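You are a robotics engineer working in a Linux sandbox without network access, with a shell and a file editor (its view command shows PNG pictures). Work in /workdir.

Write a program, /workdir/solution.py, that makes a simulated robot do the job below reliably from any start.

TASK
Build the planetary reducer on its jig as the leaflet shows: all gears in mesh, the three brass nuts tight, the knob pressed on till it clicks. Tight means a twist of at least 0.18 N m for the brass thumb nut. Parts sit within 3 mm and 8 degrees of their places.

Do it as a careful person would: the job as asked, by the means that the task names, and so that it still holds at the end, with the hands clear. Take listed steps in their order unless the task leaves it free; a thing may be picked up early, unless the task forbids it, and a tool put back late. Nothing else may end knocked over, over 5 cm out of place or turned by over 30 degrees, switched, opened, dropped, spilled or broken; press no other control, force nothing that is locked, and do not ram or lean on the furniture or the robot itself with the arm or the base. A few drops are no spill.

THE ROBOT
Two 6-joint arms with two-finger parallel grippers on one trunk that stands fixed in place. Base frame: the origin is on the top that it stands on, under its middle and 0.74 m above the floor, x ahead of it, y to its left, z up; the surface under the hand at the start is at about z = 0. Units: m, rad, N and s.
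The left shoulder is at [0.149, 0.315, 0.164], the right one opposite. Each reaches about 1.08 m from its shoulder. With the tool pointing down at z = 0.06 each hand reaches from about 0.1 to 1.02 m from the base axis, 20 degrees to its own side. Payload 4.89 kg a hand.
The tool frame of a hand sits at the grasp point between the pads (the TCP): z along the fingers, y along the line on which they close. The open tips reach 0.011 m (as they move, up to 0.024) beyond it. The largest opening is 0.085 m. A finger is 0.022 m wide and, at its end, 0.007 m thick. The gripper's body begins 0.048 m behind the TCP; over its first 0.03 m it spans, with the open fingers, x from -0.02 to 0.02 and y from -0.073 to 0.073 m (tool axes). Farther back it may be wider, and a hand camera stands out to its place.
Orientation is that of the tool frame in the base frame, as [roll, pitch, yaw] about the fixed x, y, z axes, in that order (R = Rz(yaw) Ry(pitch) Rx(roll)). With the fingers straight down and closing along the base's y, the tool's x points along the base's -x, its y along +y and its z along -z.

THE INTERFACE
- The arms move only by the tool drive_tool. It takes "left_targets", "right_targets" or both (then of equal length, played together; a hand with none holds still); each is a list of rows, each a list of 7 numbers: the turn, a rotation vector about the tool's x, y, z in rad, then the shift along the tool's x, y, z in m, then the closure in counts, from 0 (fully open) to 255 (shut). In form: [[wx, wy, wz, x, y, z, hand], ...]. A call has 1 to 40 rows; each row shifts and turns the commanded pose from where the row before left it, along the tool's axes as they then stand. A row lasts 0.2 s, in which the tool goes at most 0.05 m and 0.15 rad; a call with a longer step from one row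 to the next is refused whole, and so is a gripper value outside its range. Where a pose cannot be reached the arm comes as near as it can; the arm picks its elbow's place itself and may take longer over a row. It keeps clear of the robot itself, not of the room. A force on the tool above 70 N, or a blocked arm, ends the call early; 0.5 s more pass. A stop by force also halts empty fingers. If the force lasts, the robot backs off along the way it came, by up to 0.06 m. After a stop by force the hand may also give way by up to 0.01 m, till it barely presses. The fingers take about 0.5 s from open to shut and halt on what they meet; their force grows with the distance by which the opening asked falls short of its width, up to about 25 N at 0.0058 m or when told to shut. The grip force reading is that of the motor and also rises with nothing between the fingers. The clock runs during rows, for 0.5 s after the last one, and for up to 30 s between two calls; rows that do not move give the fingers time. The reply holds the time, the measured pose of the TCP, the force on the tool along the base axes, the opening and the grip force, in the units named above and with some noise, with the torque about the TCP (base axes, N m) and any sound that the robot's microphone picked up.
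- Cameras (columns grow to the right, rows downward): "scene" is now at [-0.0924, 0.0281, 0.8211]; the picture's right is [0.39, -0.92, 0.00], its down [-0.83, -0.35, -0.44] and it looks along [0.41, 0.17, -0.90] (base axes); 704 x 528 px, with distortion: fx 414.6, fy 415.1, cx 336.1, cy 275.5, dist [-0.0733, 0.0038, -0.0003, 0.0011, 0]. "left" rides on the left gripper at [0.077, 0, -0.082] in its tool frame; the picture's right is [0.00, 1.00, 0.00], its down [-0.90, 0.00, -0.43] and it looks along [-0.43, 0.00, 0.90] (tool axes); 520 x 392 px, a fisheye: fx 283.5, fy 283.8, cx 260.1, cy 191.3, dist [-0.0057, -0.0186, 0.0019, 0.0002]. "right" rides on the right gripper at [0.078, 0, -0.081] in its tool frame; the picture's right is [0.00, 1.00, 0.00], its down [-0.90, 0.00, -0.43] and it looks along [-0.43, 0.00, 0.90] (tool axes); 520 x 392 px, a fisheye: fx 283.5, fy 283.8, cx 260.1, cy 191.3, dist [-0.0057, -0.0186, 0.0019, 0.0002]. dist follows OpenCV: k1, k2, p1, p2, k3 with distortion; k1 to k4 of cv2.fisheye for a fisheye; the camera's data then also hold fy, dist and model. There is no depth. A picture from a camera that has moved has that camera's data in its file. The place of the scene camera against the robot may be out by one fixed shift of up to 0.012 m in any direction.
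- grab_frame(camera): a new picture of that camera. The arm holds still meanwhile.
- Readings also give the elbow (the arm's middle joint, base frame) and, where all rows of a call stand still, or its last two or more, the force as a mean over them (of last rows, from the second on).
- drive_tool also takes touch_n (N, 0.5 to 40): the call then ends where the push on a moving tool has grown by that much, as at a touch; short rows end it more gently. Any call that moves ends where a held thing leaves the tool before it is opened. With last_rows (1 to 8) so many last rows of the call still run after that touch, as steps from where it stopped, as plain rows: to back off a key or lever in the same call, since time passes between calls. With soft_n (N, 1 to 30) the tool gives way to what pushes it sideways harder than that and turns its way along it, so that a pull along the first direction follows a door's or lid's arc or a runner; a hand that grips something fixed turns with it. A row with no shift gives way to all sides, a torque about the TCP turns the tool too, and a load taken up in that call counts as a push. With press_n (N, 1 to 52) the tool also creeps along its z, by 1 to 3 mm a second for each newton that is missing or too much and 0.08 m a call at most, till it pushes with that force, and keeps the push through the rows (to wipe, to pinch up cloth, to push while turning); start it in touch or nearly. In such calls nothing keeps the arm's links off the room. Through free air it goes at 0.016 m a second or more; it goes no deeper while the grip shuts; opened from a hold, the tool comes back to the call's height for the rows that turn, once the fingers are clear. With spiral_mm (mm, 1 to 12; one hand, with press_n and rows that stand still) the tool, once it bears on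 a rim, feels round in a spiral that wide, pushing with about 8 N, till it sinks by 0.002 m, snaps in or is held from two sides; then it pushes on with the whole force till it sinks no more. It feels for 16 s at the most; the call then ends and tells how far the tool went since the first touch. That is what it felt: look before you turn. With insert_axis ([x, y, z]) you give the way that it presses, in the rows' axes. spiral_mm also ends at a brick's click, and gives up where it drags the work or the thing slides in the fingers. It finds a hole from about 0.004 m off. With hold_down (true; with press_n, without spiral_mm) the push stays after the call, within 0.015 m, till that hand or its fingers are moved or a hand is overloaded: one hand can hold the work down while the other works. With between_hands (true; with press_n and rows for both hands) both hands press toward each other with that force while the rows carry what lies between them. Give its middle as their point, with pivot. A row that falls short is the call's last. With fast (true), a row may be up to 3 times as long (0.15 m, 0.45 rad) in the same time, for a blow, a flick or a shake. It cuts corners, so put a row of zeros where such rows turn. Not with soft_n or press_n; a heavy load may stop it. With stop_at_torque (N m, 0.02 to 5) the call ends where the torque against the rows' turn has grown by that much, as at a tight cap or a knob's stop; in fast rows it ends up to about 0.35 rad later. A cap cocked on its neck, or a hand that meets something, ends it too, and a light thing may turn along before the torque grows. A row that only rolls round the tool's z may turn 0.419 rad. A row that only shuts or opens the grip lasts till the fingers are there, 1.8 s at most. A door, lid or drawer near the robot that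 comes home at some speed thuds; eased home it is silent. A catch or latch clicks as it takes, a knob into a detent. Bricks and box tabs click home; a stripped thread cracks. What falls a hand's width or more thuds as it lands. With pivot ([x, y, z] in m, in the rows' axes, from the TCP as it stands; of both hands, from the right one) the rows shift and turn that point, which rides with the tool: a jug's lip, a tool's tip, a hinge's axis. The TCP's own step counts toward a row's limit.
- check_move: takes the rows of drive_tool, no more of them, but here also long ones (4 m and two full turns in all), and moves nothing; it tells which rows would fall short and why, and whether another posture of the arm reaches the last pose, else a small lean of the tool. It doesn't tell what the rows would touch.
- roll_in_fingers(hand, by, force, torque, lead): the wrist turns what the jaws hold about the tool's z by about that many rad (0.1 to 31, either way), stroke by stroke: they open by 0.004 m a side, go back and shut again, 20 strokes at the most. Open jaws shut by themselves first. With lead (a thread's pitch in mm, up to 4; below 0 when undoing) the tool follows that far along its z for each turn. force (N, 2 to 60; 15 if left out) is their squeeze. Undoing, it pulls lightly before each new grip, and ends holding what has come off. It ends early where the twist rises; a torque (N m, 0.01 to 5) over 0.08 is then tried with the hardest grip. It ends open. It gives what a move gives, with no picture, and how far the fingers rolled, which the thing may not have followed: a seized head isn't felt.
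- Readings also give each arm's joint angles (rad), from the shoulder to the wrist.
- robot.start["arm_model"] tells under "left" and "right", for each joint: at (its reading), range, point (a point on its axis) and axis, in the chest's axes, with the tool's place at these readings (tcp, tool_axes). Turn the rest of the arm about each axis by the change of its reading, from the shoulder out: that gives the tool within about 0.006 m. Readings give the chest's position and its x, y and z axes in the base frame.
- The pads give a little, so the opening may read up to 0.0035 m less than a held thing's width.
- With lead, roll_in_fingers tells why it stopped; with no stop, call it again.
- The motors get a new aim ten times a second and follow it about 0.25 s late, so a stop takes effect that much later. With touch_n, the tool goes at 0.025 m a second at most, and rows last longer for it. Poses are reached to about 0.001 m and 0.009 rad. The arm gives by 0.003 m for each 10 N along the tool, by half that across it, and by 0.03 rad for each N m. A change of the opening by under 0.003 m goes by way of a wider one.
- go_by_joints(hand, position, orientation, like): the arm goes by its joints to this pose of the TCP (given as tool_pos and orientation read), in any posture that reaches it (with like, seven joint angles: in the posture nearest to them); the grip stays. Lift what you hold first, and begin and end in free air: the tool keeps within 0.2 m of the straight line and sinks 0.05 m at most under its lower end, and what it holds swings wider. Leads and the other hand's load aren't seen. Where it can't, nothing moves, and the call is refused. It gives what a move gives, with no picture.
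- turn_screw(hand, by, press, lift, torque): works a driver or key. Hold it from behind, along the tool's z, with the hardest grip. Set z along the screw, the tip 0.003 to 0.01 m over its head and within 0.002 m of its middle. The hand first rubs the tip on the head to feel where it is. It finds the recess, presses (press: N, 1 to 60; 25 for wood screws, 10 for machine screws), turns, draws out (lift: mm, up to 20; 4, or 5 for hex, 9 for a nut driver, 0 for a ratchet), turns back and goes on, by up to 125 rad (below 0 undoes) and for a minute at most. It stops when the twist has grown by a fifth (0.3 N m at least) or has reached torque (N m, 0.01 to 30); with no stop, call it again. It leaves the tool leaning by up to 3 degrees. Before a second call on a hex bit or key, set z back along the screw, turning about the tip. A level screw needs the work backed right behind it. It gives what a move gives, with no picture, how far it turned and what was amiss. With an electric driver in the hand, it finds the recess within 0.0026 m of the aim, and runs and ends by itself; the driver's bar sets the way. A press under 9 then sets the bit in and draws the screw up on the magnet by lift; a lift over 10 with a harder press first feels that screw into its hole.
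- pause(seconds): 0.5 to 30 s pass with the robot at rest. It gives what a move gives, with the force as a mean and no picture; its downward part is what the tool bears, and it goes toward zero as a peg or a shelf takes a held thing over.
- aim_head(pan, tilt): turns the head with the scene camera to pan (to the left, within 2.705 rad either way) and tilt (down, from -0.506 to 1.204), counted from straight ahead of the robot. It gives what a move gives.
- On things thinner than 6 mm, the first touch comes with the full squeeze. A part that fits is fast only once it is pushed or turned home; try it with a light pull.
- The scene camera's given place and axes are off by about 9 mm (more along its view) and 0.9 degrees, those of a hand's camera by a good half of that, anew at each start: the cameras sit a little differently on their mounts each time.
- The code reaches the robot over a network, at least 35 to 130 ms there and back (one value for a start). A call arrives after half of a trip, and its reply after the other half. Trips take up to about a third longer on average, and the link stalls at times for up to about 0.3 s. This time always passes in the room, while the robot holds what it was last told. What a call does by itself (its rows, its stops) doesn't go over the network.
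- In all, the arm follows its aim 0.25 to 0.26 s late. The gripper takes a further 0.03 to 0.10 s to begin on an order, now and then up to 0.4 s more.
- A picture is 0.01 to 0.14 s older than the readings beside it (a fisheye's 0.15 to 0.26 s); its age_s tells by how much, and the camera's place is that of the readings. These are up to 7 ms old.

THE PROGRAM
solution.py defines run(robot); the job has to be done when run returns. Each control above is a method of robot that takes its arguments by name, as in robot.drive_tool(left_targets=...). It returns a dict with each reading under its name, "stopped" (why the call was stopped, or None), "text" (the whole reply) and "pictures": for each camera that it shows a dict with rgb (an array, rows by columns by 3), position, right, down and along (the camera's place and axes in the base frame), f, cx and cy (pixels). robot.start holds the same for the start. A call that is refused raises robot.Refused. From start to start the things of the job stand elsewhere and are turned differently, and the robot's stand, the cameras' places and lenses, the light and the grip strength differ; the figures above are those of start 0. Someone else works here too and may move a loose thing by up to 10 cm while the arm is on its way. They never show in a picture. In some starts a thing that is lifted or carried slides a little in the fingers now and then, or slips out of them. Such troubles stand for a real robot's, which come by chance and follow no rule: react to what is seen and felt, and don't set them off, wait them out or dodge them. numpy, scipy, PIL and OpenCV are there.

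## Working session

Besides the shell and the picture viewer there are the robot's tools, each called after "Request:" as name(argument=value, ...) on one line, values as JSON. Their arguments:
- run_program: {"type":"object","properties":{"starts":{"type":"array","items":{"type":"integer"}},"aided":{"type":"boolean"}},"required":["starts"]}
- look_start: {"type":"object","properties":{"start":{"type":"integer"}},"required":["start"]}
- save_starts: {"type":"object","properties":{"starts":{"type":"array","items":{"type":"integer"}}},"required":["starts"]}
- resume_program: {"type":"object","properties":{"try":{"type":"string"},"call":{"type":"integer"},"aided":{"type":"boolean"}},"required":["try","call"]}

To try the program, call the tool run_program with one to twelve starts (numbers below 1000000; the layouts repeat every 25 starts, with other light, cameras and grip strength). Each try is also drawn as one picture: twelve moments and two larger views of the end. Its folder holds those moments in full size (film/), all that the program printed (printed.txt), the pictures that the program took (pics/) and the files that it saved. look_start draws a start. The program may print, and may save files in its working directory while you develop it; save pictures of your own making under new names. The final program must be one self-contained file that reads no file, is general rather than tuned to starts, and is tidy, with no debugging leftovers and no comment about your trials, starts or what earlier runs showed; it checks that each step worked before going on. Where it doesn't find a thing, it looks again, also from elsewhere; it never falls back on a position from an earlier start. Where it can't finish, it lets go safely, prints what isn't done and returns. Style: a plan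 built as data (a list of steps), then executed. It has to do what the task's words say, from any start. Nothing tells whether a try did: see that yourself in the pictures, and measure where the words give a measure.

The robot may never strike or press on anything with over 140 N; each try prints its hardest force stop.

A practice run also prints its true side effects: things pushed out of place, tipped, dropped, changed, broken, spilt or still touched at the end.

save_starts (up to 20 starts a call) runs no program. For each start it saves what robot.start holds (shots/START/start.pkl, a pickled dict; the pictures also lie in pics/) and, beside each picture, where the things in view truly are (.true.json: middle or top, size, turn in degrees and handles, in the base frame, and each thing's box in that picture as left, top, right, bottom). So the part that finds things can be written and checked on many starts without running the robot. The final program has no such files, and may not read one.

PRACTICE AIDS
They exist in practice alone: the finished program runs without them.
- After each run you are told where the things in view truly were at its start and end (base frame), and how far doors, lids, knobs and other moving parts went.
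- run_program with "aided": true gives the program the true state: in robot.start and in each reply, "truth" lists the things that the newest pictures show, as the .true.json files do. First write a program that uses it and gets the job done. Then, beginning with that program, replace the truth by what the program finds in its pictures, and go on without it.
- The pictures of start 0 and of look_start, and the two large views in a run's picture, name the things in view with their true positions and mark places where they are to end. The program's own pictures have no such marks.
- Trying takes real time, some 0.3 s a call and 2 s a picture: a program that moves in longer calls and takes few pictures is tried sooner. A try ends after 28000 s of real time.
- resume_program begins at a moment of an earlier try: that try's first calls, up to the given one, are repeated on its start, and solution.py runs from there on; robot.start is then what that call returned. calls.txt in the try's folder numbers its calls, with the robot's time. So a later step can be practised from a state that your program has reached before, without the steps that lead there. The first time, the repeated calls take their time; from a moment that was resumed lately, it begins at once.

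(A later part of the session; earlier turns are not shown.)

```bash
cd /workdir && cat dev/src/5_arm.py dev/src/6_scout.py
```

```text
# ---------------------------------------------------------------- moving an arm

ROBOT_GAP, TRAVEL_GAP = 0.012, 0.012
GUARD = 0.022  # the robot's own guard keeps this much farther from its arms
NOTCH = 0.001  # the arm comes to rest only at whole steps of this
STEADY = {"soft_n": 20}  # yielding rows keep to their line more closely than plain ones
PARKED = [np.array([[pan, -0.2, 0.75, 0.55, TAU / 4, 0.0]]) for pan in (-0.4, 0.2, -1.0, -1.6, -2.2, -2.8)]


class Arm:
    """One arm: aim is the commanded pose of its TCP, at the measured one."""

    def __init__(self, robot, name):
        self.robot, self.name = robot, name
        self.chain = Chain(robot.start["arm_model"][name])
        self.other = self.bench = None
        self.mount, self.bias = np.zeros(6), np.zeros(3)
        self.opening = OPEN
        self.cargo, self.heard = np.zeros((0, 4)), ""
        self.read(robot.start)
        self.aim = self.at

    def read(self, reply):
        def value(key):
            return np.array(reply[f"{self.name}_{key}"], float)

        self.at = Pose(value("tool_pos") + self.bias, Rotation.from_euler("xyz", value("orientation")).as_matrix())
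        self.q = np.delete(value("joint angles"), 2)[None]
        self.force, self.torque = value("wrist_force"), value("wrist_torque")
        self.width = float(value("grip_width"))
        self.said = reply["text"]
        self.heard += self.said if "click" in self.said else ""

    def balls(self, q=None):
        return np.concatenate(self.chain.balls(self.q if q is None else q, self.width), 1)[0]

    def rows(self, poses):
        closure = float(np.clip(255 * (1 - self.opening / OPEN), 0, 255))
        steps = [before.inverse() @ after for before, after in zip([self.aim] + poses, poses)]
        return [[*Rotation.from_matrix(s.R).as_rotvec().tolist(), *s.p.tolist(), closure] for s in steps]

    def play(self, poses, **options):
        """Drives through the poses, one a row; tells whether a touch or a twist ended it."""
        for first in range(0, len(poses), 40):
            batch = poses[first:first + 40]
            try:
                reply = self.robot.drive_tool(**{f"{self.name}_targets": self.rows(batch)}, **options)
            except self.robot.Refused as refusal:
                raise Blocked(f"a move was refused: {refusal}") from refusal
            self.read(reply)
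            stop = reply["stopped"]
            self.aim, short = batch[-1], norm(self.at.p - batch[-1].p) > 0.012
            if stop or options or short:
                self.take_bearings()
            if stop and "left the tool" in stop and len(self.cargo):
                raise Slipped("the part slipped out of the fingers")
            if stop and "as much as was asked" not in stop:
                self.aim = self.at
                raise Blocked(stop)
            if stop:
                return True
            if short and not options or "would meet" in self.said:
                raise Blocked("the arm fell short of its aim")
        return False

    def take_bearings(self):
        """Counts on from the measured place; the commanded axes stay while they agree with the measured."""
        turn = Rotation.from_matrix(self.aim.R.T @ self.at.R).magnitude()
        self.aim = Pose(self.at.p, self.aim.R if turn < 0.012 else self.at.R)

    def move(self, *goals, step=0.03, rest=0, **options):
        """Straight from goal to goal; rest adds rows that stand still."""
        poses = []
        for goal in goals:
            poses += line(poses[-1] if poses else self.aim, goal, step)
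        return self.play(poses + poses[-1:] * rest, **options)

    def rest(self, rows=2, **options):
        return self.play([self.aim] * rows, **options)

    def settle(self, goal, point=np.zeros(3), touch=6, within=0.62 * NOTCH):
        """Closes in on the goal by the readings, till this point of the tool is where the goal puts it.

        Tells whether it got there without a touch.
        """
        self.take_bearings()
        off = goal.apply(point) - goal.R @ point - self.at.p
        for _ in range(3):
            end = Pose(self.at.p + np.round(off / NOTCH) * NOTCH, goal.R)
            if self.move(end, step=0.004, rest=1, touch_n=touch, **STEADY):
                return False
            off = goal.apply(point) - self.at.apply(point)
            if np.abs(off).max() < within:
                break
        return norm(off) < 0.003

    def press(self, force, floor):
        """Creeps along the fingers with this force till the TCP stops or is down to the floor."""
        for _ in range(12):
            before = self.at.p[2]
            self.rest(int(np.clip((before - floor) / (0.0004 * force), 3, 20)), press_n=force)
            if self.at.p[2] < floor or self.at.p[2] > before - 0.0004:
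                return

    def set_opening(self, width):
        self.opening = width
        self.rest(1)

    def rise(self, by):
        self.take_bearings()
        self.move(self.aim.shifted(by * UP), step=0.008, **STEADY)

    def look(self):
        picture = self.robot.grab_frame(camera=self.name)["pictures"][self.name]
        balls = np.vstack([self.balls(), self.other.balls(), MAST])
        return View(picture, self.mount, self.at, balls)

    def agree_with(self, views):
        """Finds the level shift between the tool's readings and the camera's place, from views of several yaws."""
        rows = np.vstack([np.hstack([view.tool.R, np.eye(3)[:, :2]]) for view in views] + [0.05 * np.eye(5)[3:]])
        offsets = np.concatenate([view.given.p - view.tool.p for view in views] + [np.zeros(2)])
        shift = np.append(np.linalg.lstsq(rows, offsets, rcond=None)[0][3:], 0)
        self.bias, self.at, self.aim = self.bias + shift, self.at.shifted(shift), self.aim.shifted(shift)

    def viewpoint(self, target, yaw, lean, distance, below_middle=0.0):
        """The pose from which the camera sees the target at this distance."""
        axes = pointing_down(yaw, lean)
        pitch = CAMERA_PITCH + below_middle
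        sight = np.array([-np.sin(pitch), 0, np.cos(pitch)])
        return Pose(target - axes @ (distance * sight + CAMERA_IN_TOOL), axes)

    def gaps(self, q, width=None, other_q=None, ignore=None):
        """Least gaps to the robot itself and to the things around, for each row of q."""
        inner, outer, hand = self.chain.balls(q, self.width if width is None else width)
        if ignore is None:
            hand = np.concatenate([hand, self.chain.carried(q, self.cargo)], 1)
        moving = np.concatenate([inner[:, 5:], outer, hand], 1)
        arms = [ball_gaps(moving, self.other.balls(other_q)), ball_gaps(hand, inner),
                ball_gaps(hand[:, 8:], outer[:, :14]), ball_gaps(outer[:, 14:], inner)]
        own = [np.concatenate(arms, 1) - GUARD, ball_gaps(moving, MAST)]
        around = self.bench.gaps(moving[:, 3:], ignore)
        return np.concatenate(own, 1).min(1), around.min(1)

    def ways(self, goal):
        """Joint paths to the goal: up, across and down again, the simplest first."""
        def swing(start, end):
            places, axes = self.chain.forward(np.linspace(start, end, 20))
            turns = norm(Rotation.from_matrix(np.swapaxes(axes[:-1], 1, 2) @ axes[1:]).as_rotvec())
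            rate = max(norm(np.diff(places, axis=0)).max() / 0.04, turns.max() / 0.135)
            return np.linspace(start, end, int(np.ceil(19 * rate)) + 2)[1:]

        def climb(pose, height):
            """Straight up, or drawing in toward the shoulder where the arm is stretched."""
            inward = (self.chain.base - pose.p) * [1, 1, 0]
            for share in (0, 0.04, 0.08, 0.15):
                top = pose.at_height(max(pose.p[2], height)).shifted(share * inward)
                path = self.chain.inverse([pose] + line(pose, top), margin=0.02)
                if path is not None:
                    return path
            return None

        chance = np.random.default_rng(0)
        for height in (0.0, 0.09, 0.12, 0.15, 0.19, 0.25, 0.33) + (0.2, 0.35) * 15:
            rise, fall = climb(self.aim, height), climb(goal, height)
            if rise is None or fall is None:
                continue
            fall = fall[::-1]
            across = swing(rise[-1], fall[0])
            if height in (0.2, 0.35):
                via = (rise[-1] + fall[0]) / 2 + chance.normal(size=6) * [0.3, 0.3, 0.3, 0.3, 0.1, 0.5]
                via = np.clip(via, self.chain.low + 0.3, self.chain.high - 0.3)
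                across = np.vstack([swing(rise[-1], via), swing(via, fall[0])])
            yield rise, across, fall

    def travel(self, goal, rest=0):
        """Goes to the goal by a way that keeps clear of everything."""
        for rise, across, fall in self.ways(goal):
            path = np.vstack([rise, across, fall])
            own, around = self.gaps(path)
            level = around[len(rise) - 1:len(rise) + len(across)]
            lowest = self.chain.carried(across, np.vstack([hand_balls(self.width), self.cargo]))
            if (own.min() > min(ROBOT_GAP - 0.002, own[0] - 0.002) and level.min() > TRAVEL_GAP
                    and (lowest[..., 2] - lowest[..., 3]).min() > Bench.LOW_THING
                    and around.min() > min(TRAVEL_GAP, around[0] - 0.002, max(around[-1] - 0.002, 0))):
                lift = [rise[1:], rise[-1:]] if len(rise) > 1 else []
                drop = [fall] if len(fall) > 1 else []
                poses = self.chain.poses(np.vstack(lift + [across] + drop))
                self.play(poses + poses[-1:] * rest)
                return
        raise Blocked(f"the {self.name} arm has no clear way to {np.round(goal.p, 3)}")

    def parking_places(self):
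        """Upright postures that are clear of the room; where it stands now comes first."""
        return [self.q] + [q for q in PARKED if self.gaps(q, other_q=PARKED[0])[1][0] > 0.03]

    def room_for(self, poses, width=None, ignore=None, least=0.0):
        """(gap to the robot, gap to things, posture of the other arm) for these poses, or None."""
        q = self.chain.inverse(poses)
        if q is None:
            return None
        best = None
        for parked in self.other.parking_places():
            own, around = (gap.min() for gap in self.gaps(q, width, parked, ignore))
            if around < least:
                return None
            if best is None or own > best[0] + 0.01:
                best = own, around, parked
            if own > 0.035:
                break
        return best if best[0] > ROBOT_GAP else None

    def park(self, q=PARKED[0]):
        if np.abs(q - self.q).max() > 0.05:
            self.travel(self.chain.poses(q)[0])

    def look_from(self, pose, sights=np.zeros((0, 3))):
        """A picture from this pose, or None if it cannot be reached or the robot hides the sights."""
        room = self.room_for([pose])
        if not room or room[1] < TRAVEL_GAP:
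            return None
        body = np.vstack([self.balls(self.chain.inverse([pose])), self.other.balls(room[2]), MAST])
        if np.sum(~in_sight(pose.apply(CAMERA_IN_TOOL), sights, body, 0.02)) > 0.2 * len(sights):
            return None
        try:
            self.make_room(room[2])
            self.travel(pose, rest=3)
        except Blocked:
            return None
        return self.look()

    def go(self, goal, then=(), ignore=None):
        """Travels to the goal, with the other arm out of the way of it and of the poses to follow."""
        room = self.room_for([goal, *then], ignore=ignore, least=-1)
        if not room:
            raise Blocked(f"the {self.name} arm has no room at {np.round(goal.p, 3)}")
        self.make_room(room[2])
        self.travel(goal, rest=3)

    def make_room(self, parked):
        """Has the other arm go to this posture, backing off first if it is in the way."""
        try:
            self.other.park(parked)
        except Blocked:
            self.park()
            self.other.park(parked)


# ---------------------------------------------------------------- finding things

SURVEY = [("left", 0.38, 0.42, 1.57, 0.0), ("left", 0.38, 0.50, 1.57, 0.3), ("left", 0.28, 0.52, 2.2, 0.3),
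          ("right", 0.33, -0.33, 1.57, 0.0), ("right", 0.33, -0.13, 1.57, 0.0), ("right", 0.33, 0.07, 1.57, 0.0),
          ("right", 0.33, 0.27, 1.57, 0.0), ("right", 0.24, 0.10, 2.7, 0.1)]
SURVEY_HEIGHT = 0.3
RECOGNISED = 0.62


class Scout:
    """Looks over the bench with both hand cameras."""

    def __init__(self, robot):
        self.left, self.right = Arm(robot, "left"), Arm(robot, "right")
        self.left.other, self.right.other = self.right, self.left
        body = np.vstack([self.left.balls(), self.right.balls()])
        free = (body[:, :2] + body[:, 3:]).max(0) + 0.015
        feet = np.array([[*self.left.chain.base, 0.085], [*self.right.chain.base, 0.085], [0, 0, 0, 0.05]])
        self.bench = Bench(np.maximum(free, self.left.chain.base[:2] + [0.5, 0.2]), feet)
        self.left.bench = self.right.bench = self.bench

    def look_at(self, target, radius, distance, arms=None, yaw=None, ignore=None):
        """A picture of the target and the arm that took it, from near yaw if that is given."""
        sights = target + radius * heading(np.arange(8) * TAU / 8)
        options = []
        for rank, arm in enumerate(arms or (self.right, self.left)):
            rank += 20 * max(0.0, norm(target - arm.chain.base) - 0.87)
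            for way in np.arange(16) * TAU / 16:
                turn = abs(wrap(way - (arm.aim.yaw + np.pi if yaw is None else yaw)))
                for lean, extra in ((0.0, 0.0), (0.0, 0.05), (0.3, 0.0), (0.3, 0.06), (0.55, 0.06)):
                    pose = arm.viewpoint(target, way, lean, distance + extra, -0.12)
                    ray = rod_balls(target + 0.02 * UP, pose.apply(CAMERA_IN_TOOL), min(radius, 0.015), 12)
                    hidden = max(0.0, -self.bench.gaps(ray, ignore).min())
                    cost = rank + (0.1 if yaw is None else 1) * turn + 3 * lean + 10 * extra + 80 * hidden
                    options.append((cost, arm, pose))
        for _, arm, pose in sorted(options, key=lambda option: option[0]):
            view = arm.look_from(pose, sights)
            if view:
                return arm, view
        raise Blocked(f"no camera can be brought over {np.round(target[:2], 2)}")

    def survey(self):
        """Maps the bench from above, finds the jig and calibrates both cameras on it."""
        shots = self.sweep()
        for jig in sorted((part for part in self.bench.parts if part.kind == "jig"), key=lambda part: -part.merit):
            try:
                shots += self.calibrate(self.right, jig.pose.p, (0.0, 1.6, 3.1, -1.6))
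                break
            except Trouble:
                continue
        else:
            raise Trouble("the jig was not found")
        self.bench.parts = [part for part in self.bench.parts if part is not jig]
        shots += self.calibrate(self.left, self.bench.jig.p, (-1.6, 0.0, 1.6))
        self.bench.forget()
        for arm, view in shots:
            view.set_mount(arm.mount)
            self.bench.take_in(view)
        self.bench.mapped = True

    def calibrate(self, arm, place, yaws):
        """Finds how the camera sits on its mount from pictures of the jig, and the jig too at first."""
        shape, known = SHAPES["jig"], self.bench.jig
        views = [self.look_at(place + 0.03 * UP + aside * heading(yaw + TAU / 4), 0.05, 0.23, [arm], yaw)[1]
                 for yaw, aside in zip(yaws, (0.05, -0.06, -0.05, 0.06))]
        turns = [known.yaw] if known else Plan(views[0]).squareness(place) + np.arange(4) * TAU / 4
        loose = np.array([0.004, 0.004, 0.005, 0.01, 0.01, 0.03])

        def rough_fit(view, turn):
            starts = [Pose.level(*place[:2], z, turn) for z in (-0.014, -0.007, 0, 0.007, 0.014)]
            return likeliest(fit([view], shape, search(view, shape, spins(shape, start, 0.02), 0.02), loose, spans=(4, 3, 2))
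                             for start in starts)

        turn = likeliest(rough_fit(view, turn) for view in views[:2] for turn in turns).pose.yaw
        fits = [rough_fit(view, turn) for view in views]
        marks = np.vstack([0.09 * heading(THIRDS + 1), STUD_RADIUS * heading(THIRDS) + STUD_TOP * UP])
        seen = [view.project(f.pose.apply(marks)) for view, f in zip(views, fits)]

        def jig_pose(values):
            return Pose.level(values[6], values[7], 0, values[8])

        def misses(values):
            for view in views:
                view.set_mount(values[:6])
            gaps = [(view.project(jig_pose(values).apply(marks)) - pixels).ravel() for view, pixels in zip(views, seen)]
            return np.concatenate(gaps + [values[:6] / 0.01])

        values = least_squares(misses, [0] * 6 + [*place[:2], fits[0].pose.yaw], loss="soft_l1", x_scale=0.01).x
        arm.mount = values[:6].copy()
        result = fit(views, shape, jig_pose(values), ON_BENCH, mount=arm.mount)
        note("calib", arm.name, np.round(arm.mount * 1000, 1), np.round(result.pose.p, 4), round(result.pose.yaw, 4), round(result.support, 2), np.round([f.support for f in fits], 2))  # DEV
        if result.support < 0.45:
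            arm.mount = np.zeros(6)
            raise Trouble(f"the {arm.name} camera could not be calibrated on the jig")
        arm.agree_with(views)
        note("bias", arm.bias * 1000)  # DEV
        self.bench.jig = known or result.pose
        return [(arm, view) for view in views]

    def examine(self, part, view):
        """Fits the part's outline in a close picture; a part that is not there leaves the list."""
        screens = [(SHAPES["jig"], self.bench.jig)]
        fits = {kind: recognise(view, kind, part.middle, 0.004 if part.known else 0.015, screens) for kind in part.may_be}
        kind = max(fits, key=lambda kind: fits[kind].support)
        found = fits[kind].support > RECOGNISED
        note("examine", part.kind, round(part.merit, 2), part.pose.p, {k: round(float(f.support), 2) for k, f in fits.items()}, *([fits[kind].pose.p, np.degrees([fits[kind].pose.yaw, fits[kind].pose.tilt])] if found else []))  # DEV
        self.bench.parts.remove(part)
        self.bench.take_in(view)
        if found:
            part.kind, part.pose, part.merit, part.known = kind, fits[kind].pose, 1.0, True
            self.bench.confirm(part)
        return found

    def find(self, kind):
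        """A loose part of this kind, as just seen from close by.  Looks from elsewhere till one turns up."""
        def doubt(part):
            unsure = max(0.0, SURE - part.merit)
            return tries(part) + 3 * unsure + 0.3 * (part.kind != kind) + 0.3 * norm(part.pose.p - self.bench.jig.p)

        def tries(part):
            return sum(norm(part.middle - place) < 0.02 for place in looked)

        looked = []
        for sweep in range(3):
            for _ in range(7):
                parts = [part for part in self.bench.parts if kind in part.may_be and tries(part) < 2
                         and part.merit > 0.5 - 0.08 * sweep and self.bench.tall_gap(part.pose.p) > -0.01
                         and (part.pose.p[:2] < self.bench.walls - 0.01).all()]
                if not parts:
                    break
                part = min(parts, key=doubt)
                yaw = self.right.aim.yaw if tries(part) else None
                looked.append(part.middle)
                try:
                    _, view = self.look_at(part.middle, SHAPES[kind].radius, 0.17, yaw=yaw, ignore=part)
                    if not self.examine(part, view) and part.merit > SURE:
                        self.look_round(part.middle)
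                    elif part in self.bench.parts and part.kind == kind:
                        return part
                except Blocked:
                    continue
            if sweep < 2:
                self.sweep(0.04 * sweep)
        raise Missing(f"no {kind} was found")

    def look_round(self, place):
        """Takes in the bench round a place from higher up."""
        self.bench.take_in(self.look_at(place * [1, 1, 0], 0.05, 0.3)[1])

    def sweep(self, aside=0.0):
        """Pictures of the bench from above, each with the arm that took it."""
        shots = []
        for name, x, y, yaw, lean in SURVEY:
            arm = getattr(self, name)
            view = arm.look_from(Pose(np.array([x - aside, y + aside, SURVEY_HEIGHT]), pointing_down(yaw, lean)))
            if view:
                self.bench.take_in(view)
                shots.append((arm, view))
        return shots
```

```bash
cd /workdir && cat dev/src/7_handle.py
```

```text
# ---------------------------------------------------------------- taking parts up

@dataclass
class Grip:
    """How a kind is held: between the heights tip and top, where it has this width; clear is the opening to come with.

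    base is the height of what the fingertips must keep off.  The fingers' middle is radius from the part's axis, at one of the spots round it,
    with the tool turned from there by one of the yaws (both in degrees).
    """
    tip: float
    top: float
    width: float
    clear: float
    radius: float = 0.0
    spots: tuple = (0,)
    yaws: tuple = tuple(range(0, 120, 15))
    base: float = 0.0

    def poses(self, lean=0.0):
        """Tool poses in the part's frame; lean turns the tool about the line on which it closes."""
        tip = max(self.tip, self.base + 0.0008 + 0.011 * abs(np.sin(lean)))
        if tip > self.top - 0.003:
            return []
        return [backed(Pose(self.radius * heading(spot) + tip * UP, pointing_down(spot + yaw, lean)), tip_reach(self.width))
                for third in THIRDS for spot in np.radians(self.spots) + third for yaw in np.radians(self.yaws)]


GRIPS = {
    "housing": Grip(0.007, 0.017, 0.0087, 0.019, 0.0397, (40, 60, 80), (-90, 90)),
    "ring": Grip(0.009, 0.019, 0.0109, 0.021, 0.0386, (45, 55, 65, 75), (-90, 90)),
    "cover": Grip(0.0008, 0.008, 0.0188, 0.030, 0.056, (0,), (0, 180)),
    "bearing": Grip(0.0065, 0.013, 0.032, 0.042),
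    "output carrier": Grip(0.0222, 0.0272, 0.0584, 0.068),
    "middle carrier": Grip(0.014, 0.019, 0.0584, 0.068),
    "planet": Grip(0.007, 0.012, 0.026, 0.036, yaws=(15, 45, 75, 105)),
    "sun": Grip(0.0145, 0.023, 0.010, 0.020),
    "nut": Grip(0.007, 0.0153, 0.0256, 0.036),
    "knob": Grip(0.004, 0.0155, 0.0298, 0.040),
}
BY_A_PIN = {kind: Grip(top + 0.001, top + 0.0098, 0.0078, 0.018, PIN_RADIUS, (0,), (-30, 0, 30, 150, 180, 210), top)
            for kind, top in (("output carrier", 0.0272), ("middle carrier", 0.019))}
Hold = namedtuple("Hold", "merit grip pose")
HOVER = 0.045
LEANS = (0.0, 0.25, -0.25, 0.5, -0.5, 0.8, -0.8)
IN_FINGERS = np.array([0.001, 0.001, 0.0002, 0.004, 0.004, 0.05])
SLID = np.array([0.0005, 0.0005, 0.001, 0.01, 0.01, 0.03])
ASKEW = np.array([0.004, 0.004, 0.004, 0.08, 0.08, 0.2])


def filled(shape, pose):
    """Balls that fill a shape at this pose."""
    cells = np.unique(np.round(shape.rims[:, :3] / 0.008), axis=0) * 0.008
    return np.column_stack([pose.apply(cells), np.full(len(cells), 0.005)])


def backed(tool, by):
    """The tool pose drawn back along its fingers."""
    return tool.shifted(-by * tool.R[:, 2])


def roominess(room):
    return min(room[1], 0.008) + 0.1 * min(room[0], 0.04)


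def nearest_alike(pose, period, other):
    """The pose turned about its own axis, by whole periods or freely, to be nearest to the other."""
    turn = (pose.inverse() @ other).yaw
    return pose @ Pose.level(0, 0, 0, period * np.round(turn / period) if period else turn)


class Handler(Scout):
    """Takes parts up and sets them down; held is the pose of the part in the frame of the holder's tool."""

    def __init__(self, robot):
        super().__init__(robot)
        self.kind = self.grip = self.held = self.holder = None

    def holds(self, arm, part, grip, lean=0.0):
        """The holds by which the arm can take the part, the best first."""
        balls, found = hand_balls(grip.width), []
        for pose in grip.poses(lean):
            grasp = part.pose @ pose
            lowest = (grasp.apply(balls[:, :3])[:, 2] - balls[:, 3]).min()
            if lowest < 0 or abs(grasp.R[2, 1]) > 0.4 or grasp.R[2, 2] > -0.6:
                continue
            room = arm.room_for([backed(grasp, HOVER), grasp], grip.clear, part, -0.002)
            if room:
                turn = abs(wrap(grasp.yaw - arm.aim.yaw))
                found.append(Hold(roominess(room) - 0.0005 * turn - 0.008 * abs(grasp.R[2, 1]), grip, pose))
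        return sorted(found, key=lambda hold: -hold.merit)

    def best_seat(self, arm, kind, held, seats):
        """Of seats that are alike to the part, the one with most room for the hand, as (merit, seat)."""
        found = [(-1, None)]
        for seat in seats:
            goal = seat @ held.inverse()
            poses = [goal.shifted((STUD_TOP + 0.03 - seat.p[2]) * UP), goal]
            room = arm.room_for(poses, GRIPS[kind].clear, self.bench.jig)
            if room:
                roll = abs(arm.chain.inverse(poses)[0, 5])
                found.append((roominess(room) - 0.0005 * roll, seat))
        return max(found, key=lambda option: option[0])

    def pick(self, arm, part, hold):
        """Takes the part by this hold, after a last look, and lifts it."""
        _, grip, hold = hold
        grasp = part.pose @ hold
        arm.set_opening(grip.clear)
        arm.go(backed(grasp, HOVER), [grasp], part)
        if not self.examine(part, arm.look()):
            raise Trouble(f"the {part.kind} has been moved")
        seen = nearest_alike(part.pose, SHAPES[part.kind].period, grasp @ hold.inverse())
        grasp = seen @ hold
        if not arm.room_for([grasp], grip.clear, part, -0.002):
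            raise Trouble(f"the fingers have no room round the {part.kind}")
        over = SHAPES[part.kind].height - grip.tip + 0.002
        if arm.settle(backed(grasp, over), within=0.0015) and arm.settle(grasp, touch=4, within=0.0008):
            arm.set_opening(0)
        note("grip", part.kind, arm.width, (arm.at.inverse() @ seen).p * 1000, hold.inverse().p * 1000)  # DEV
        if arm.opening or abs(arm.width - grip.width + 0.0005) > 0.003:
            arm.set_opening(grip.clear)
            arm.settle(backed(grasp, HOVER), within=0.003)
            part.known = False
            raise Trouble(f"the fingers missed the {part.kind}")
        self.kind, self.grip, self.held, self.holder = part.kind, grip, arm.at.inverse() @ seen, arm
        self.held.p[1] = hold.inverse().p[1]
        arm.cargo = filled(SHAPES[part.kind], self.held)
        self.bench.take_away(part)
        arm.rise(HOVER)
        arm.rest()
        return self.measure(arm)

    def measure(self, arm):
        """Looks how the part lies in the fingers; tells whether it is held well enough to be put in."""
        self.check_grip(arm)
        shape, view = SHAPES[self.kind], arm.look()
        expected = arm.at @ self.held
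        found = fit([view], shape, expected, IN_FINGERS)
        slid = likeliest(fit([view], shape, expected.shifted(-drop * UP), SLID) for drop in np.arange(-0.004, 0.013, 0.002))
        if slid.support > found.support + 0.15:
            found = slid
        known = found.support > 0.6
        if not known:
            starts = [spins(shape, expected.shifted(-drop * UP), min(shape.period / 2, 0.2)) for drop in (0, 0.004, 0.008)]
            found = likeliest([found] + [fit([view], shape, search(view, shape, start, 0.008), ASKEW) for start in starts])
            known = found.support > 0.6 and shape.radius > 0.025
        d = arm.at.inverse() @ found.pose; note("in hand", found.support, slid.support, known, (d.p - self.held.p) * 1000, np.degrees(Rotation.from_matrix(d.R @ self.held.R.T).as_rotvec()))  # DEV
        self.held = arm.at.inverse() @ found.pose
        arm.cargo = filled(shape, self.held)
        tips = self.held.inverse().apply(tip_reach(arm.width) * UP)
        return known and tips[2] < self.grip.top - 0.0025

    def let_go(self, arm):
        arm.set_opening(self.grip.clear)
        arm.cargo, self.held, self.holder = arm.cargo[:0], None, None

    def look_for_dropped(self, arm):
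        """Looks over the bench below the hand that lost its part."""
        below = (arm.at @ self.held).p * [1, 1, 0]
        self.let_go(arm)
        arm.rise(max(0.01, 0.16 - arm.at.p[2]))
        self.look_round(below)

    def free_spot(self, arm, kind, held):
        """A pose on the bare bench, well within the right arm's reach, at which the arm can set the part down."""
        points = np.column_stack([GRID[::8, ::8].reshape(-1, 3), np.zeros(GRID[::8, ::8, 0].size)])
        room = np.minimum(self.bench.gaps(points), ball_gaps(points, self.bench.feet) - 0.04) - SHAPES[kind].radius
        reach = norm(points[:, :2] - self.right.chain.base[:2])
        cost = 0.1 * norm(points[:, :3] - arm.at.p) - np.minimum(room, 0.04)
        usable = np.flatnonzero((room > 0.008) & (reach > 0.35) & (reach < 0.8) & (points[:, 0] > 0.12))
        for point in points[sorted(usable, key=lambda index: cost[index])[:60]]:
            for turn in sorted(np.arange(-6, 6) * TAU / 12, key=abs):
                spot = Pose.level(*point[:2], 0, (arm.at @ held).yaw + turn)
                goal = spot @ held.inverse()
                room = arm.room_for([goal.shifted(2 * HOVER * UP), goal], self.grip.clear, self.bench.jig)
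                if room and room[1] > 0.006:
                    return spot
        raise Trouble(f"there is no free spot for the {kind}")

    def set_down(self, arm):
        """Stands the held part on a free spot."""
        spot = self.free_spot(arm, self.kind, self.held)
        arm.go((spot @ self.held.inverse()).shifted(HOVER * UP), [spot @ self.held.inverse()], self.bench.jig)
        self.measure(arm)
        goal = spot @ self.held.inverse()
        if arm.settle(goal.shifted(0.004 * UP), touch=4, within=0.0015):
            arm.move(goal.shifted(-0.004 * UP), step=0.001, touch_n=2.5, **STEADY)
        self.let_go(arm)
        arm.rise(HOVER)
        self.bench.note(Part(self.kind, spot))
        self.bench.update()

    def empty_hands(self):
        """After a trouble: draws the hands up, sets down what they hold and looks for what they lost.

        Tells whether a part was lost near the jig.
        """
        for arm in (self.left, self.right):
            try:
                if arm is not self.holder and arm.width < 0.015:
                    arm.set_opening(0.02)
                if arm is self.holder:
                    self.draw_out(arm)
                    self.set_down(arm)
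            except Slipped:
                near_jig = self.bench.jig_gap(arm.at.p) < 0.08
                self.look_for_dropped(arm)
                return near_jig
        return False

    def check_grip(self, arm):
        if arm.width < self.grip.width - 0.005:
            raise Slipped(f"the {self.kind} is no longer in the fingers")

    def draw_out(self, arm):
        """Lifts the held part straight up, clear of the stack if it is over the jig."""
        self.check_grip(arm)
        part = arm.at @ self.held
        over_jig = self.bench.jig_gap(part.p) < SHAPES[self.kind].radius
        clear = max(STUD_TOP, self.bench.stack_top) + 0.015 if over_jig else 0.02
        if part.p[2] < clear:
            arm.rise(clear - part.p[2])

    def relay(self, part):
        """Moves a part that lies far off or awkwardly to a free spot, with whichever arm and lean can take it."""
        options = []
        for lean in LEANS:
            for rank, grip in enumerate(grips[part.kind] for grips in (GRIPS, BY_A_PIN) if part.kind in grips):
                options += [(hold.merit - 0.006 * abs(lean) - 0.003 * rank, arm, hold)
                            for arm in (self.right, self.left) for hold in self.holds(arm, part, grip, lean)[:1]]
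            if any(merit > 0.004 for merit, _, _ in options):
                break
        if not options:
            raise Trouble(f"neither hand can take the {part.kind}")
        merit, arm, hold = max(options, key=lambda option: option[0])
        note("relay", arm.name, merit, np.degrees(hold.pose.tilt), hold.grip.width)  # DEV
        self.pick(arm, part, hold)
        self.set_down(arm)
```

```bash
cd /workdir && cat dev/src/8_build.py
```

```text
# ---------------------------------------------------------------- building

@dataclass
class Step:
    """One part of the leaflet: where it goes and how.

    on names what places it round the jig's axis; number counts the stud or pin.
    seat is the height of its underside when home, entry that at which it first meets the stack.
    The fingers push it to within short of home; finish names what is done then.
    """
    kind: str
    on: str
    seat: float
    entry: float
    number: int = 0
    push: float = 3.0
    finish: str = "release"
    short: float = 0.0012


PLAN = [
    Step("housing", "studs", 0.014, STUD_TOP),
    Step("bearing", "axis", 0.018, 0.0245, push=8),
    Step("output carrier", "axis", 0.0098, 0.0315, push=8),
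    Step("ring", "studs", 0.031, STUD_TOP),
    *[Step("planet", "pin", 0.0372, 0.050, number, 6, "push_home", 0.0075) for number in range(3)],
    Step("middle carrier", "planets", 0.0372, 0.0492, push=6),
    Step("ring", "studs", 0.050, STUD_TOP),
    *[Step("planet", "pin", 0.0562, 0.069, number, 6, "push_home", 0.0075) for number in range(3)],
    Step("sun", "planets", 0.0562, 0.0682, push=6),
    Step("cover", "studs", 0.069, 0.0895, push=2),
    *[Step("nut", "stud", 0.077, STUD_TOP, number, 4, "screw_down", 0.0088) for number in range(3)],
    Step("knob", "axis", 0.079, 0.0895, push=6, finish="click_on", short=0.008),
]
NUT_TORQUE, NUT_PITCH = 0.27, 1.0  # N m, half as much again as counts as tight; mm
SEATED = 0.0018
ON_STACK = np.array([0.001, 0.001, 0.0002, 0.004, 0.004, 0.1])
CENTRED = ("housing", "bearing", "output carrier", "middle carrier", "sun")
NUDGES = [(1, 0), (0, 1), (-1, 0), (0, -1), (1, -1), (1, 1), (-1, 1), (-1, -1), (0, 0),
          (2, 0), (0, 2), (-2, 0), (0, -2), (0, 0)]
TWISTS = [2, -2, 4, -4, 6, -6, 8, -8, 10, -10, 12, -12, 15, -15]


class Builder(Handler):
    """Carries out the steps; stack lists the (kind, pose) of what is on the jig."""

    def __init__(self, robot):
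        super().__init__(robot)
        self.stack = []

    def carrier_turn(self):
        """How far the topmost carrier's pins are turned from the studs."""
        pose = [pose for kind, pose in self.stack if "carrier" in kind][-1]
        return wrap(pose.yaw - self.bench.jig.yaw, TAU / 3)

    def seats(self, step):
        """All poses in which the part is home."""
        middle, yaw = self.bench.jig.p, self.bench.jig.yaw
        if step.on == "stud":
            middle = middle + STUD_RADIUS * heading(yaw + THIRDS[step.number])
        elif step.on != "studs":
            middle = np.mean([pose.p for kind, pose in self.stack if kind in CENTRED][-3:], axis=0)
        if step.on == "pin":
            middle = middle + PIN_RADIUS * heading(yaw + THIRDS[step.number] + self.carrier_turn())
            yaw += TOOTH / 2 - 2 * self.carrier_turn()
        elif step.on == "planets":
            yaw += wrap(4 * self.carrier_turn(), TOOTH)
        period = SHAPES[step.kind].period or TAU / 12
        return [Pose.level(*middle[:2], step.seat, yaw + turn) for turn in np.arange(0, TAU - 0.01, period)]

    def fetch(self, step):
        """Takes a part for this step into the right hand, by a hold that suits its seat."""
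        for _ in range(3):
            part, best_merit, best = self.find(step.kind), 0.0, None
            for hold in self.holds(self.right, part, GRIPS[step.kind]) if part.pose.tilt < 0.1 else []:
                if hold.merit > best_merit + 0.0005:
                    merit = min(hold.merit, self.best_seat(self.right, step.kind, hold.pose.inverse(), self.seats(step))[0])
                    if merit > best_merit:
                        best_merit, best = merit, hold
            note("hold merit", best_merit)  # DEV
            if best:
                if self.pick(self.right, part, best):
                    return
                self.set_down(self.right)
            else:
                self.relay(part)
        raise Trouble(f"no hold on the {step.kind} suits its seat")

    def present(self, step):
        """Brings the part over its seat and measures it there; returns the seat."""
        arm = self.right
        _, seat = self.best_seat(arm, step.kind, self.held, self.seats(step))
        if not seat:
            raise Trouble(f"the hand has no room at the seat of the {step.kind}")
        over = seat.at_height(max(STUD_TOP, self.bench.stack_top) + 0.02)
        arm.go(over @ self.held.inverse(), [seat @ self.held.inverse()], self.bench.jig)
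        if not self.measure(arm):
            raise Trouble(f"the {step.kind} has slid in the fingers")
        return seat

    def height(self):
        """Of the held part's underside."""
        return (self.right.at @ self.held).p[2]

    def sink(self, force, floor):
        """Lets the part sink under a light push till it stops or its underside is down to the floor."""
        self.right.press(force, floor + self.right.at.p[2] - self.height())
        note("pressed", self.height() * 1000, self.right.force)  # DEV

    def feel_for(self, seat, trials, force):
        """Tries small (x, y, twist) offsets from the seat under a light push; returns the one that lets the part on."""
        arm, top = self.right, self.height()
        for x, y, twist in trials:
            trial = seat.shifted([x * NOTCH, y * NOTCH, 0]).spun(np.radians(twist))
            goal = trial.at_height(self.height()) @ self.held.inverse()
            goal.p[:] = arm.aim.p + np.round((goal.p - arm.aim.p) / NOTCH) * NOTCH * [1, 1, 0]
            arm.play(line(arm.aim, goal, turn=0.06) + [goal] * 2, press_n=force)
            note("felt", x, y, twist, self.height() * 1000, arm.force, arm.torque)  # DEV
            if self.height() < top - 0.001:
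                return trial
        return None

    def insert(self, step, seat):
        """Lowers the part till it is as far in as the fingers can take it; returns its seat as felt, or None."""
        arm = self.right
        arm.settle(seat.at_height(step.entry + 0.002) @ self.held.inverse(), self.held.p)
        note("aimed", ((arm.at @ self.held).p - seat.p) * 1000, np.degrees(wrap((arm.at @ self.held).yaw - seat.yaw)))  # DEV
        for _ in range(4):
            self.sink(min(step.push, 3), step.seat - 0.003)
            if self.height() > step.seat + step.short and step.push > 3:
                self.sink(step.push, step.seat - 0.003)
            self.check_grip(arm)
            if self.height() > step.seat + step.short:
                self.measure(arm)
            if self.height() < step.seat - 0.002:
                return None
            if self.height() < step.seat + step.short:
                note("in", ((arm.at @ self.held).p - seat.p) * 1000, np.degrees(wrap((arm.at @ self.held).yaw - seat.yaw)))  # DEV
                return seat
            if step.on in ("pin", "planets") and self.height() > step.entry - 0.001:
                trials = [(0, 0, twist) for twist in TWISTS]
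            else:
                trials = [(x, y, 0) for x, y in NUDGES]
            seat = self.feel_for(seat, trials, min(step.push, 4))
            if not seat:
                break
        return None

    def put_in(self, step):
        """Fetches a part and puts it in, measuring it anew if it does not go; returns its seat."""
        self.fetch(step)
        for _ in range(2):
            seat = self.insert(step, self.present(step))
            if seat:
                return seat
            self.draw_out(self.right)
        raise Trouble(f"the {step.kind} does not go in")

    def fallen_in(self, step):
        """The seat of a part that has dropped into its place, or toward it; None if it is not there."""
        shape, seat = SHAPES[step.kind], self.seats(step)[0]
        _, view = self.look_at(seat.at_height(step.entry).p, shape.radius, 0.17, [self.right], ignore=self.bench.jig)
        fits = [self.fit_on_stack(view, step.kind, seat.at_height(z)) for z in np.arange(step.seat, step.entry + 0.003, 0.003)]
        note("fallen in", np.array([f.support for f in fits]))  # DEV
        found = likeliest(fits)
        if found.support < RECOGNISED:
            return None
        hold = Pose((shape.height + tip_reach(0)) * UP + self.probe(step), pointing_down(TAU / 6 + TAU / 4))
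        _, seat = self.best_seat(self.right, step.kind, hold.inverse(), self.seats(step))
        if not seat:
            return None
        self.right.set_opening(0)
        self.right.go(seat.at_height(max(STUD_TOP, found.pose.p[2]) + 0.01) @ hold, ignore=self.bench.jig)
        return seat if self.feel_top(step, seat, 3, found.pose.p[2] - step.seat) > -0.003 else None

    def probe(self, step):
        """Where on the part, in its frame, the fingertips press: between two ears, or in the middle."""
        return 0.039 * heading(TAU / 6) * (step.on == "studs")

    def feel_top(self, step, seat, force, above):
        """Presses the shut fingertips on a part that stands about so far above its seat; returns how far it does."""
        arm, probe = self.right, self.probe(step)
        home = step.seat + SHAPES[step.kind].top_near(probe) + tip_reach(0)
        place = seat.apply(probe) + (step.on == "pin") * (self.bench.jig.p - seat.p) / 8
        if arm.opening:
            arm.rise(home + above + 0.005 - arm.at.p[2])
            arm.set_opening(0)
        arm.settle(Pose(place, arm.aim.R).at_height(home + above + 0.002), within=0.001)
        arm.press(force, home - 0.004)
        note("top", (arm.at.p[2] - home) * 1000, arm.force)  # DEV
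        return arm.at.p[2] - home

    def release(self, step, seat):
        if self.holder:
            self.let_go(self.right)
        else:
            self.push_home(step, seat)

    def loosen_hold(self, step):
        """Lets go of the part, if it is held; returns how far above its seat it may stand."""
        if not self.holder:
            return step.short
        above = self.height() - step.seat
        self.let_go(self.right)
        return above

    def push_home(self, step, seat):
        """Lets the part slide on and presses it with the fingertips, as they cannot follow a planet into its ring."""
        above = self.loosen_hold(step)
        for force in (5, 10, 20):
            above = self.feel_top(step, seat, force, above)
            if above < 0.001:
                break
        if abs(above) > SEATED:
            raise Trouble(f"the {step.kind} stands {1000 * above:.1f} mm from its seat")

    def roll(self, by, **options):
        """Turns the nut between the fingers; tells whether the twist rose to the torque asked for."""
        arm = self.right
        arm.read(arm.robot.roll_in_fingers(hand=arm.name, by=by, lead=float(np.sign(by)) * NUT_PITCH, **options))
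        arm.aim, arm.opening = arm.at, arm.width
        note("rolled", arm.at.p[2] * 1000)  # DEV
        return "rose to the torque" in arm.said

    def screw_down(self, step, seat):
        """Runs the nut down till it takes the torque, and feels whether it is then on the cover."""
        arm, grip = self.right, GRIPS[step.kind]
        home = Pose(seat.p + (grip.tip + tip_reach(grip.width)) * UP, arm.aim.R)
        above, tight = step.short, False
        for _ in range(4):
            if not self.holder:
                above = self.feel_top(step, seat, 3, above)
                if tight and abs(above) < SEATED:
                    return
                if above < -SEATED:
                    break
                arm.rise(0.004)
                arm.set_opening(grip.clear)
                arm.settle(Pose(home.p + above * UP, arm.aim.R))
            arm.cargo, self.held, self.holder = arm.cargo[:0], None, None
            if tight:
                self.roll(-3.0)
            for _ in range(5):
                tight = self.roll(31.0, torque=NUT_TORQUE)
                if tight or arm.at.p[2] < home.p[2] - 0.002:
                    break
            above = step.short
        raise Trouble("the nut does not screw down tight")

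    def click_on(self, step, seat):
        """Presses ever harder till the click is heard, then feels how high the knob stands."""
        arm = self.right
        above = self.loosen_hold(step)
        arm.heard = ""
        for force in (10, 20, 30, 40, 50):
            above = self.feel_top(step, seat, force, above)
            if "click" in arm.heard:
                break
        if "click" not in arm.heard and above > SEATED:
            raise Trouble("the knob does not click home")

    def fit_on_stack(self, view, kind, pose):
        screens = [(SHAPES["jig"], self.bench.jig)] + [(SHAPES[kind], pose) for kind, pose in self.stack[-5:]]
        try:
            return fit([view], SHAPES[kind], pose, ON_STACK, screens)
        except Trouble:
            return Fit(pose, 0.0)

    def check(self, step, seat):
        """Looks at the part just put in and adds it to the stack."""
        arm, shape = self.right, SHAPES[step.kind]
        arm.rise(max(0.135, step.seat + 0.075) - arm.at.p[2])
        arm.set_opening(GRIPS[step.kind].clear)
        result = self.fit_on_stack(arm.look(), step.kind, seat)
        note("check", result.support, (result.pose.p - seat.p) * 1000, np.degrees([result.pose.tilt, wrap(result.pose.yaw - seat.yaw)]))  # DEV
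        pose = Pose.level(*result.pose.p[:2], step.seat, result.pose.yaw)
        if step.kind == "planet":
            index = max(index for index, (kind, _) in enumerate(self.stack) if "carrier" in kind)
            turn = -wrap(pose.yaw - self.bench.jig.yaw - TOOTH / 2 + 2 * self.carrier_turn(), TOOTH) / 2
            self.stack[index] = self.stack[index][0], self.stack[index][1].spun(turn)
            note("carrier turn", np.degrees(self.carrier_turn()))  # DEV
        self.stack.append((step.kind, pose))
        self.bench.stack_top = max(self.bench.stack_top, step.seat + shape.height)

    def carry_out(self, step):
        for _ in range(8):
            try:
                seat = self.put_in(step)
            except Missing:
                raise
            except Trouble as trouble:
                print(f"{step.kind}: {trouble}")
                note("TROUBLE", trouble)  # DEV
                seat = self.empty_hands() and self.fallen_in(step)
            if seat:
                getattr(self, step.finish)(step, seat)
                self.check(step, seat)
                return
        raise Trouble(f"the {step.kind} could not be put in")

    def stand_clear(self):
        """Sets down what is held and takes the hands away from the work."""
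        try:
            self.empty_hands()
        except Trouble:
            if self.holder:
                self.holder.move(self.holder.aim.at_height(0), step=0.004, touch_n=3, **STEADY)
                self.let_go(self.holder)
        for arm in (self.right, self.left):
            try:
                arm.park()
            except Blocked:
                arm.rise(0.05)


def run(robot):
    robot = begin(robot)  # DEV
    builder, to_do = Builder(robot), list(PLAN)
    if STATE: builder, k = restore(); to_do = PLAN[k:]; builder.survey = lambda: None  # DEV
    try:
        builder.survey()
        builder.__dict__.pop("survey", None)  # DEV
        while to_do:
            checkpoint((builder, len(PLAN) - len(to_do)), len(PLAN) - len(to_do)); note("STEP", len(PLAN) - len(to_do), to_do[0].kind)  # DEV
            builder.carry_out(to_do[0])
            to_do.pop(0)
        print("The reducer is built.")
        dev_end(builder)  # DEV
    except (Trouble, robot.Refused) as trouble:
        note("GAVE UP", trouble)  # DEV
        print(f"Stopped: {trouble}.  Not done: {', '.join(step.kind for step in to_do)}.")
    try:
        builder.stand_clear()
    except Trouble as trouble:
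        print(f"The hands could not be taken clear: {trouble}.")
```

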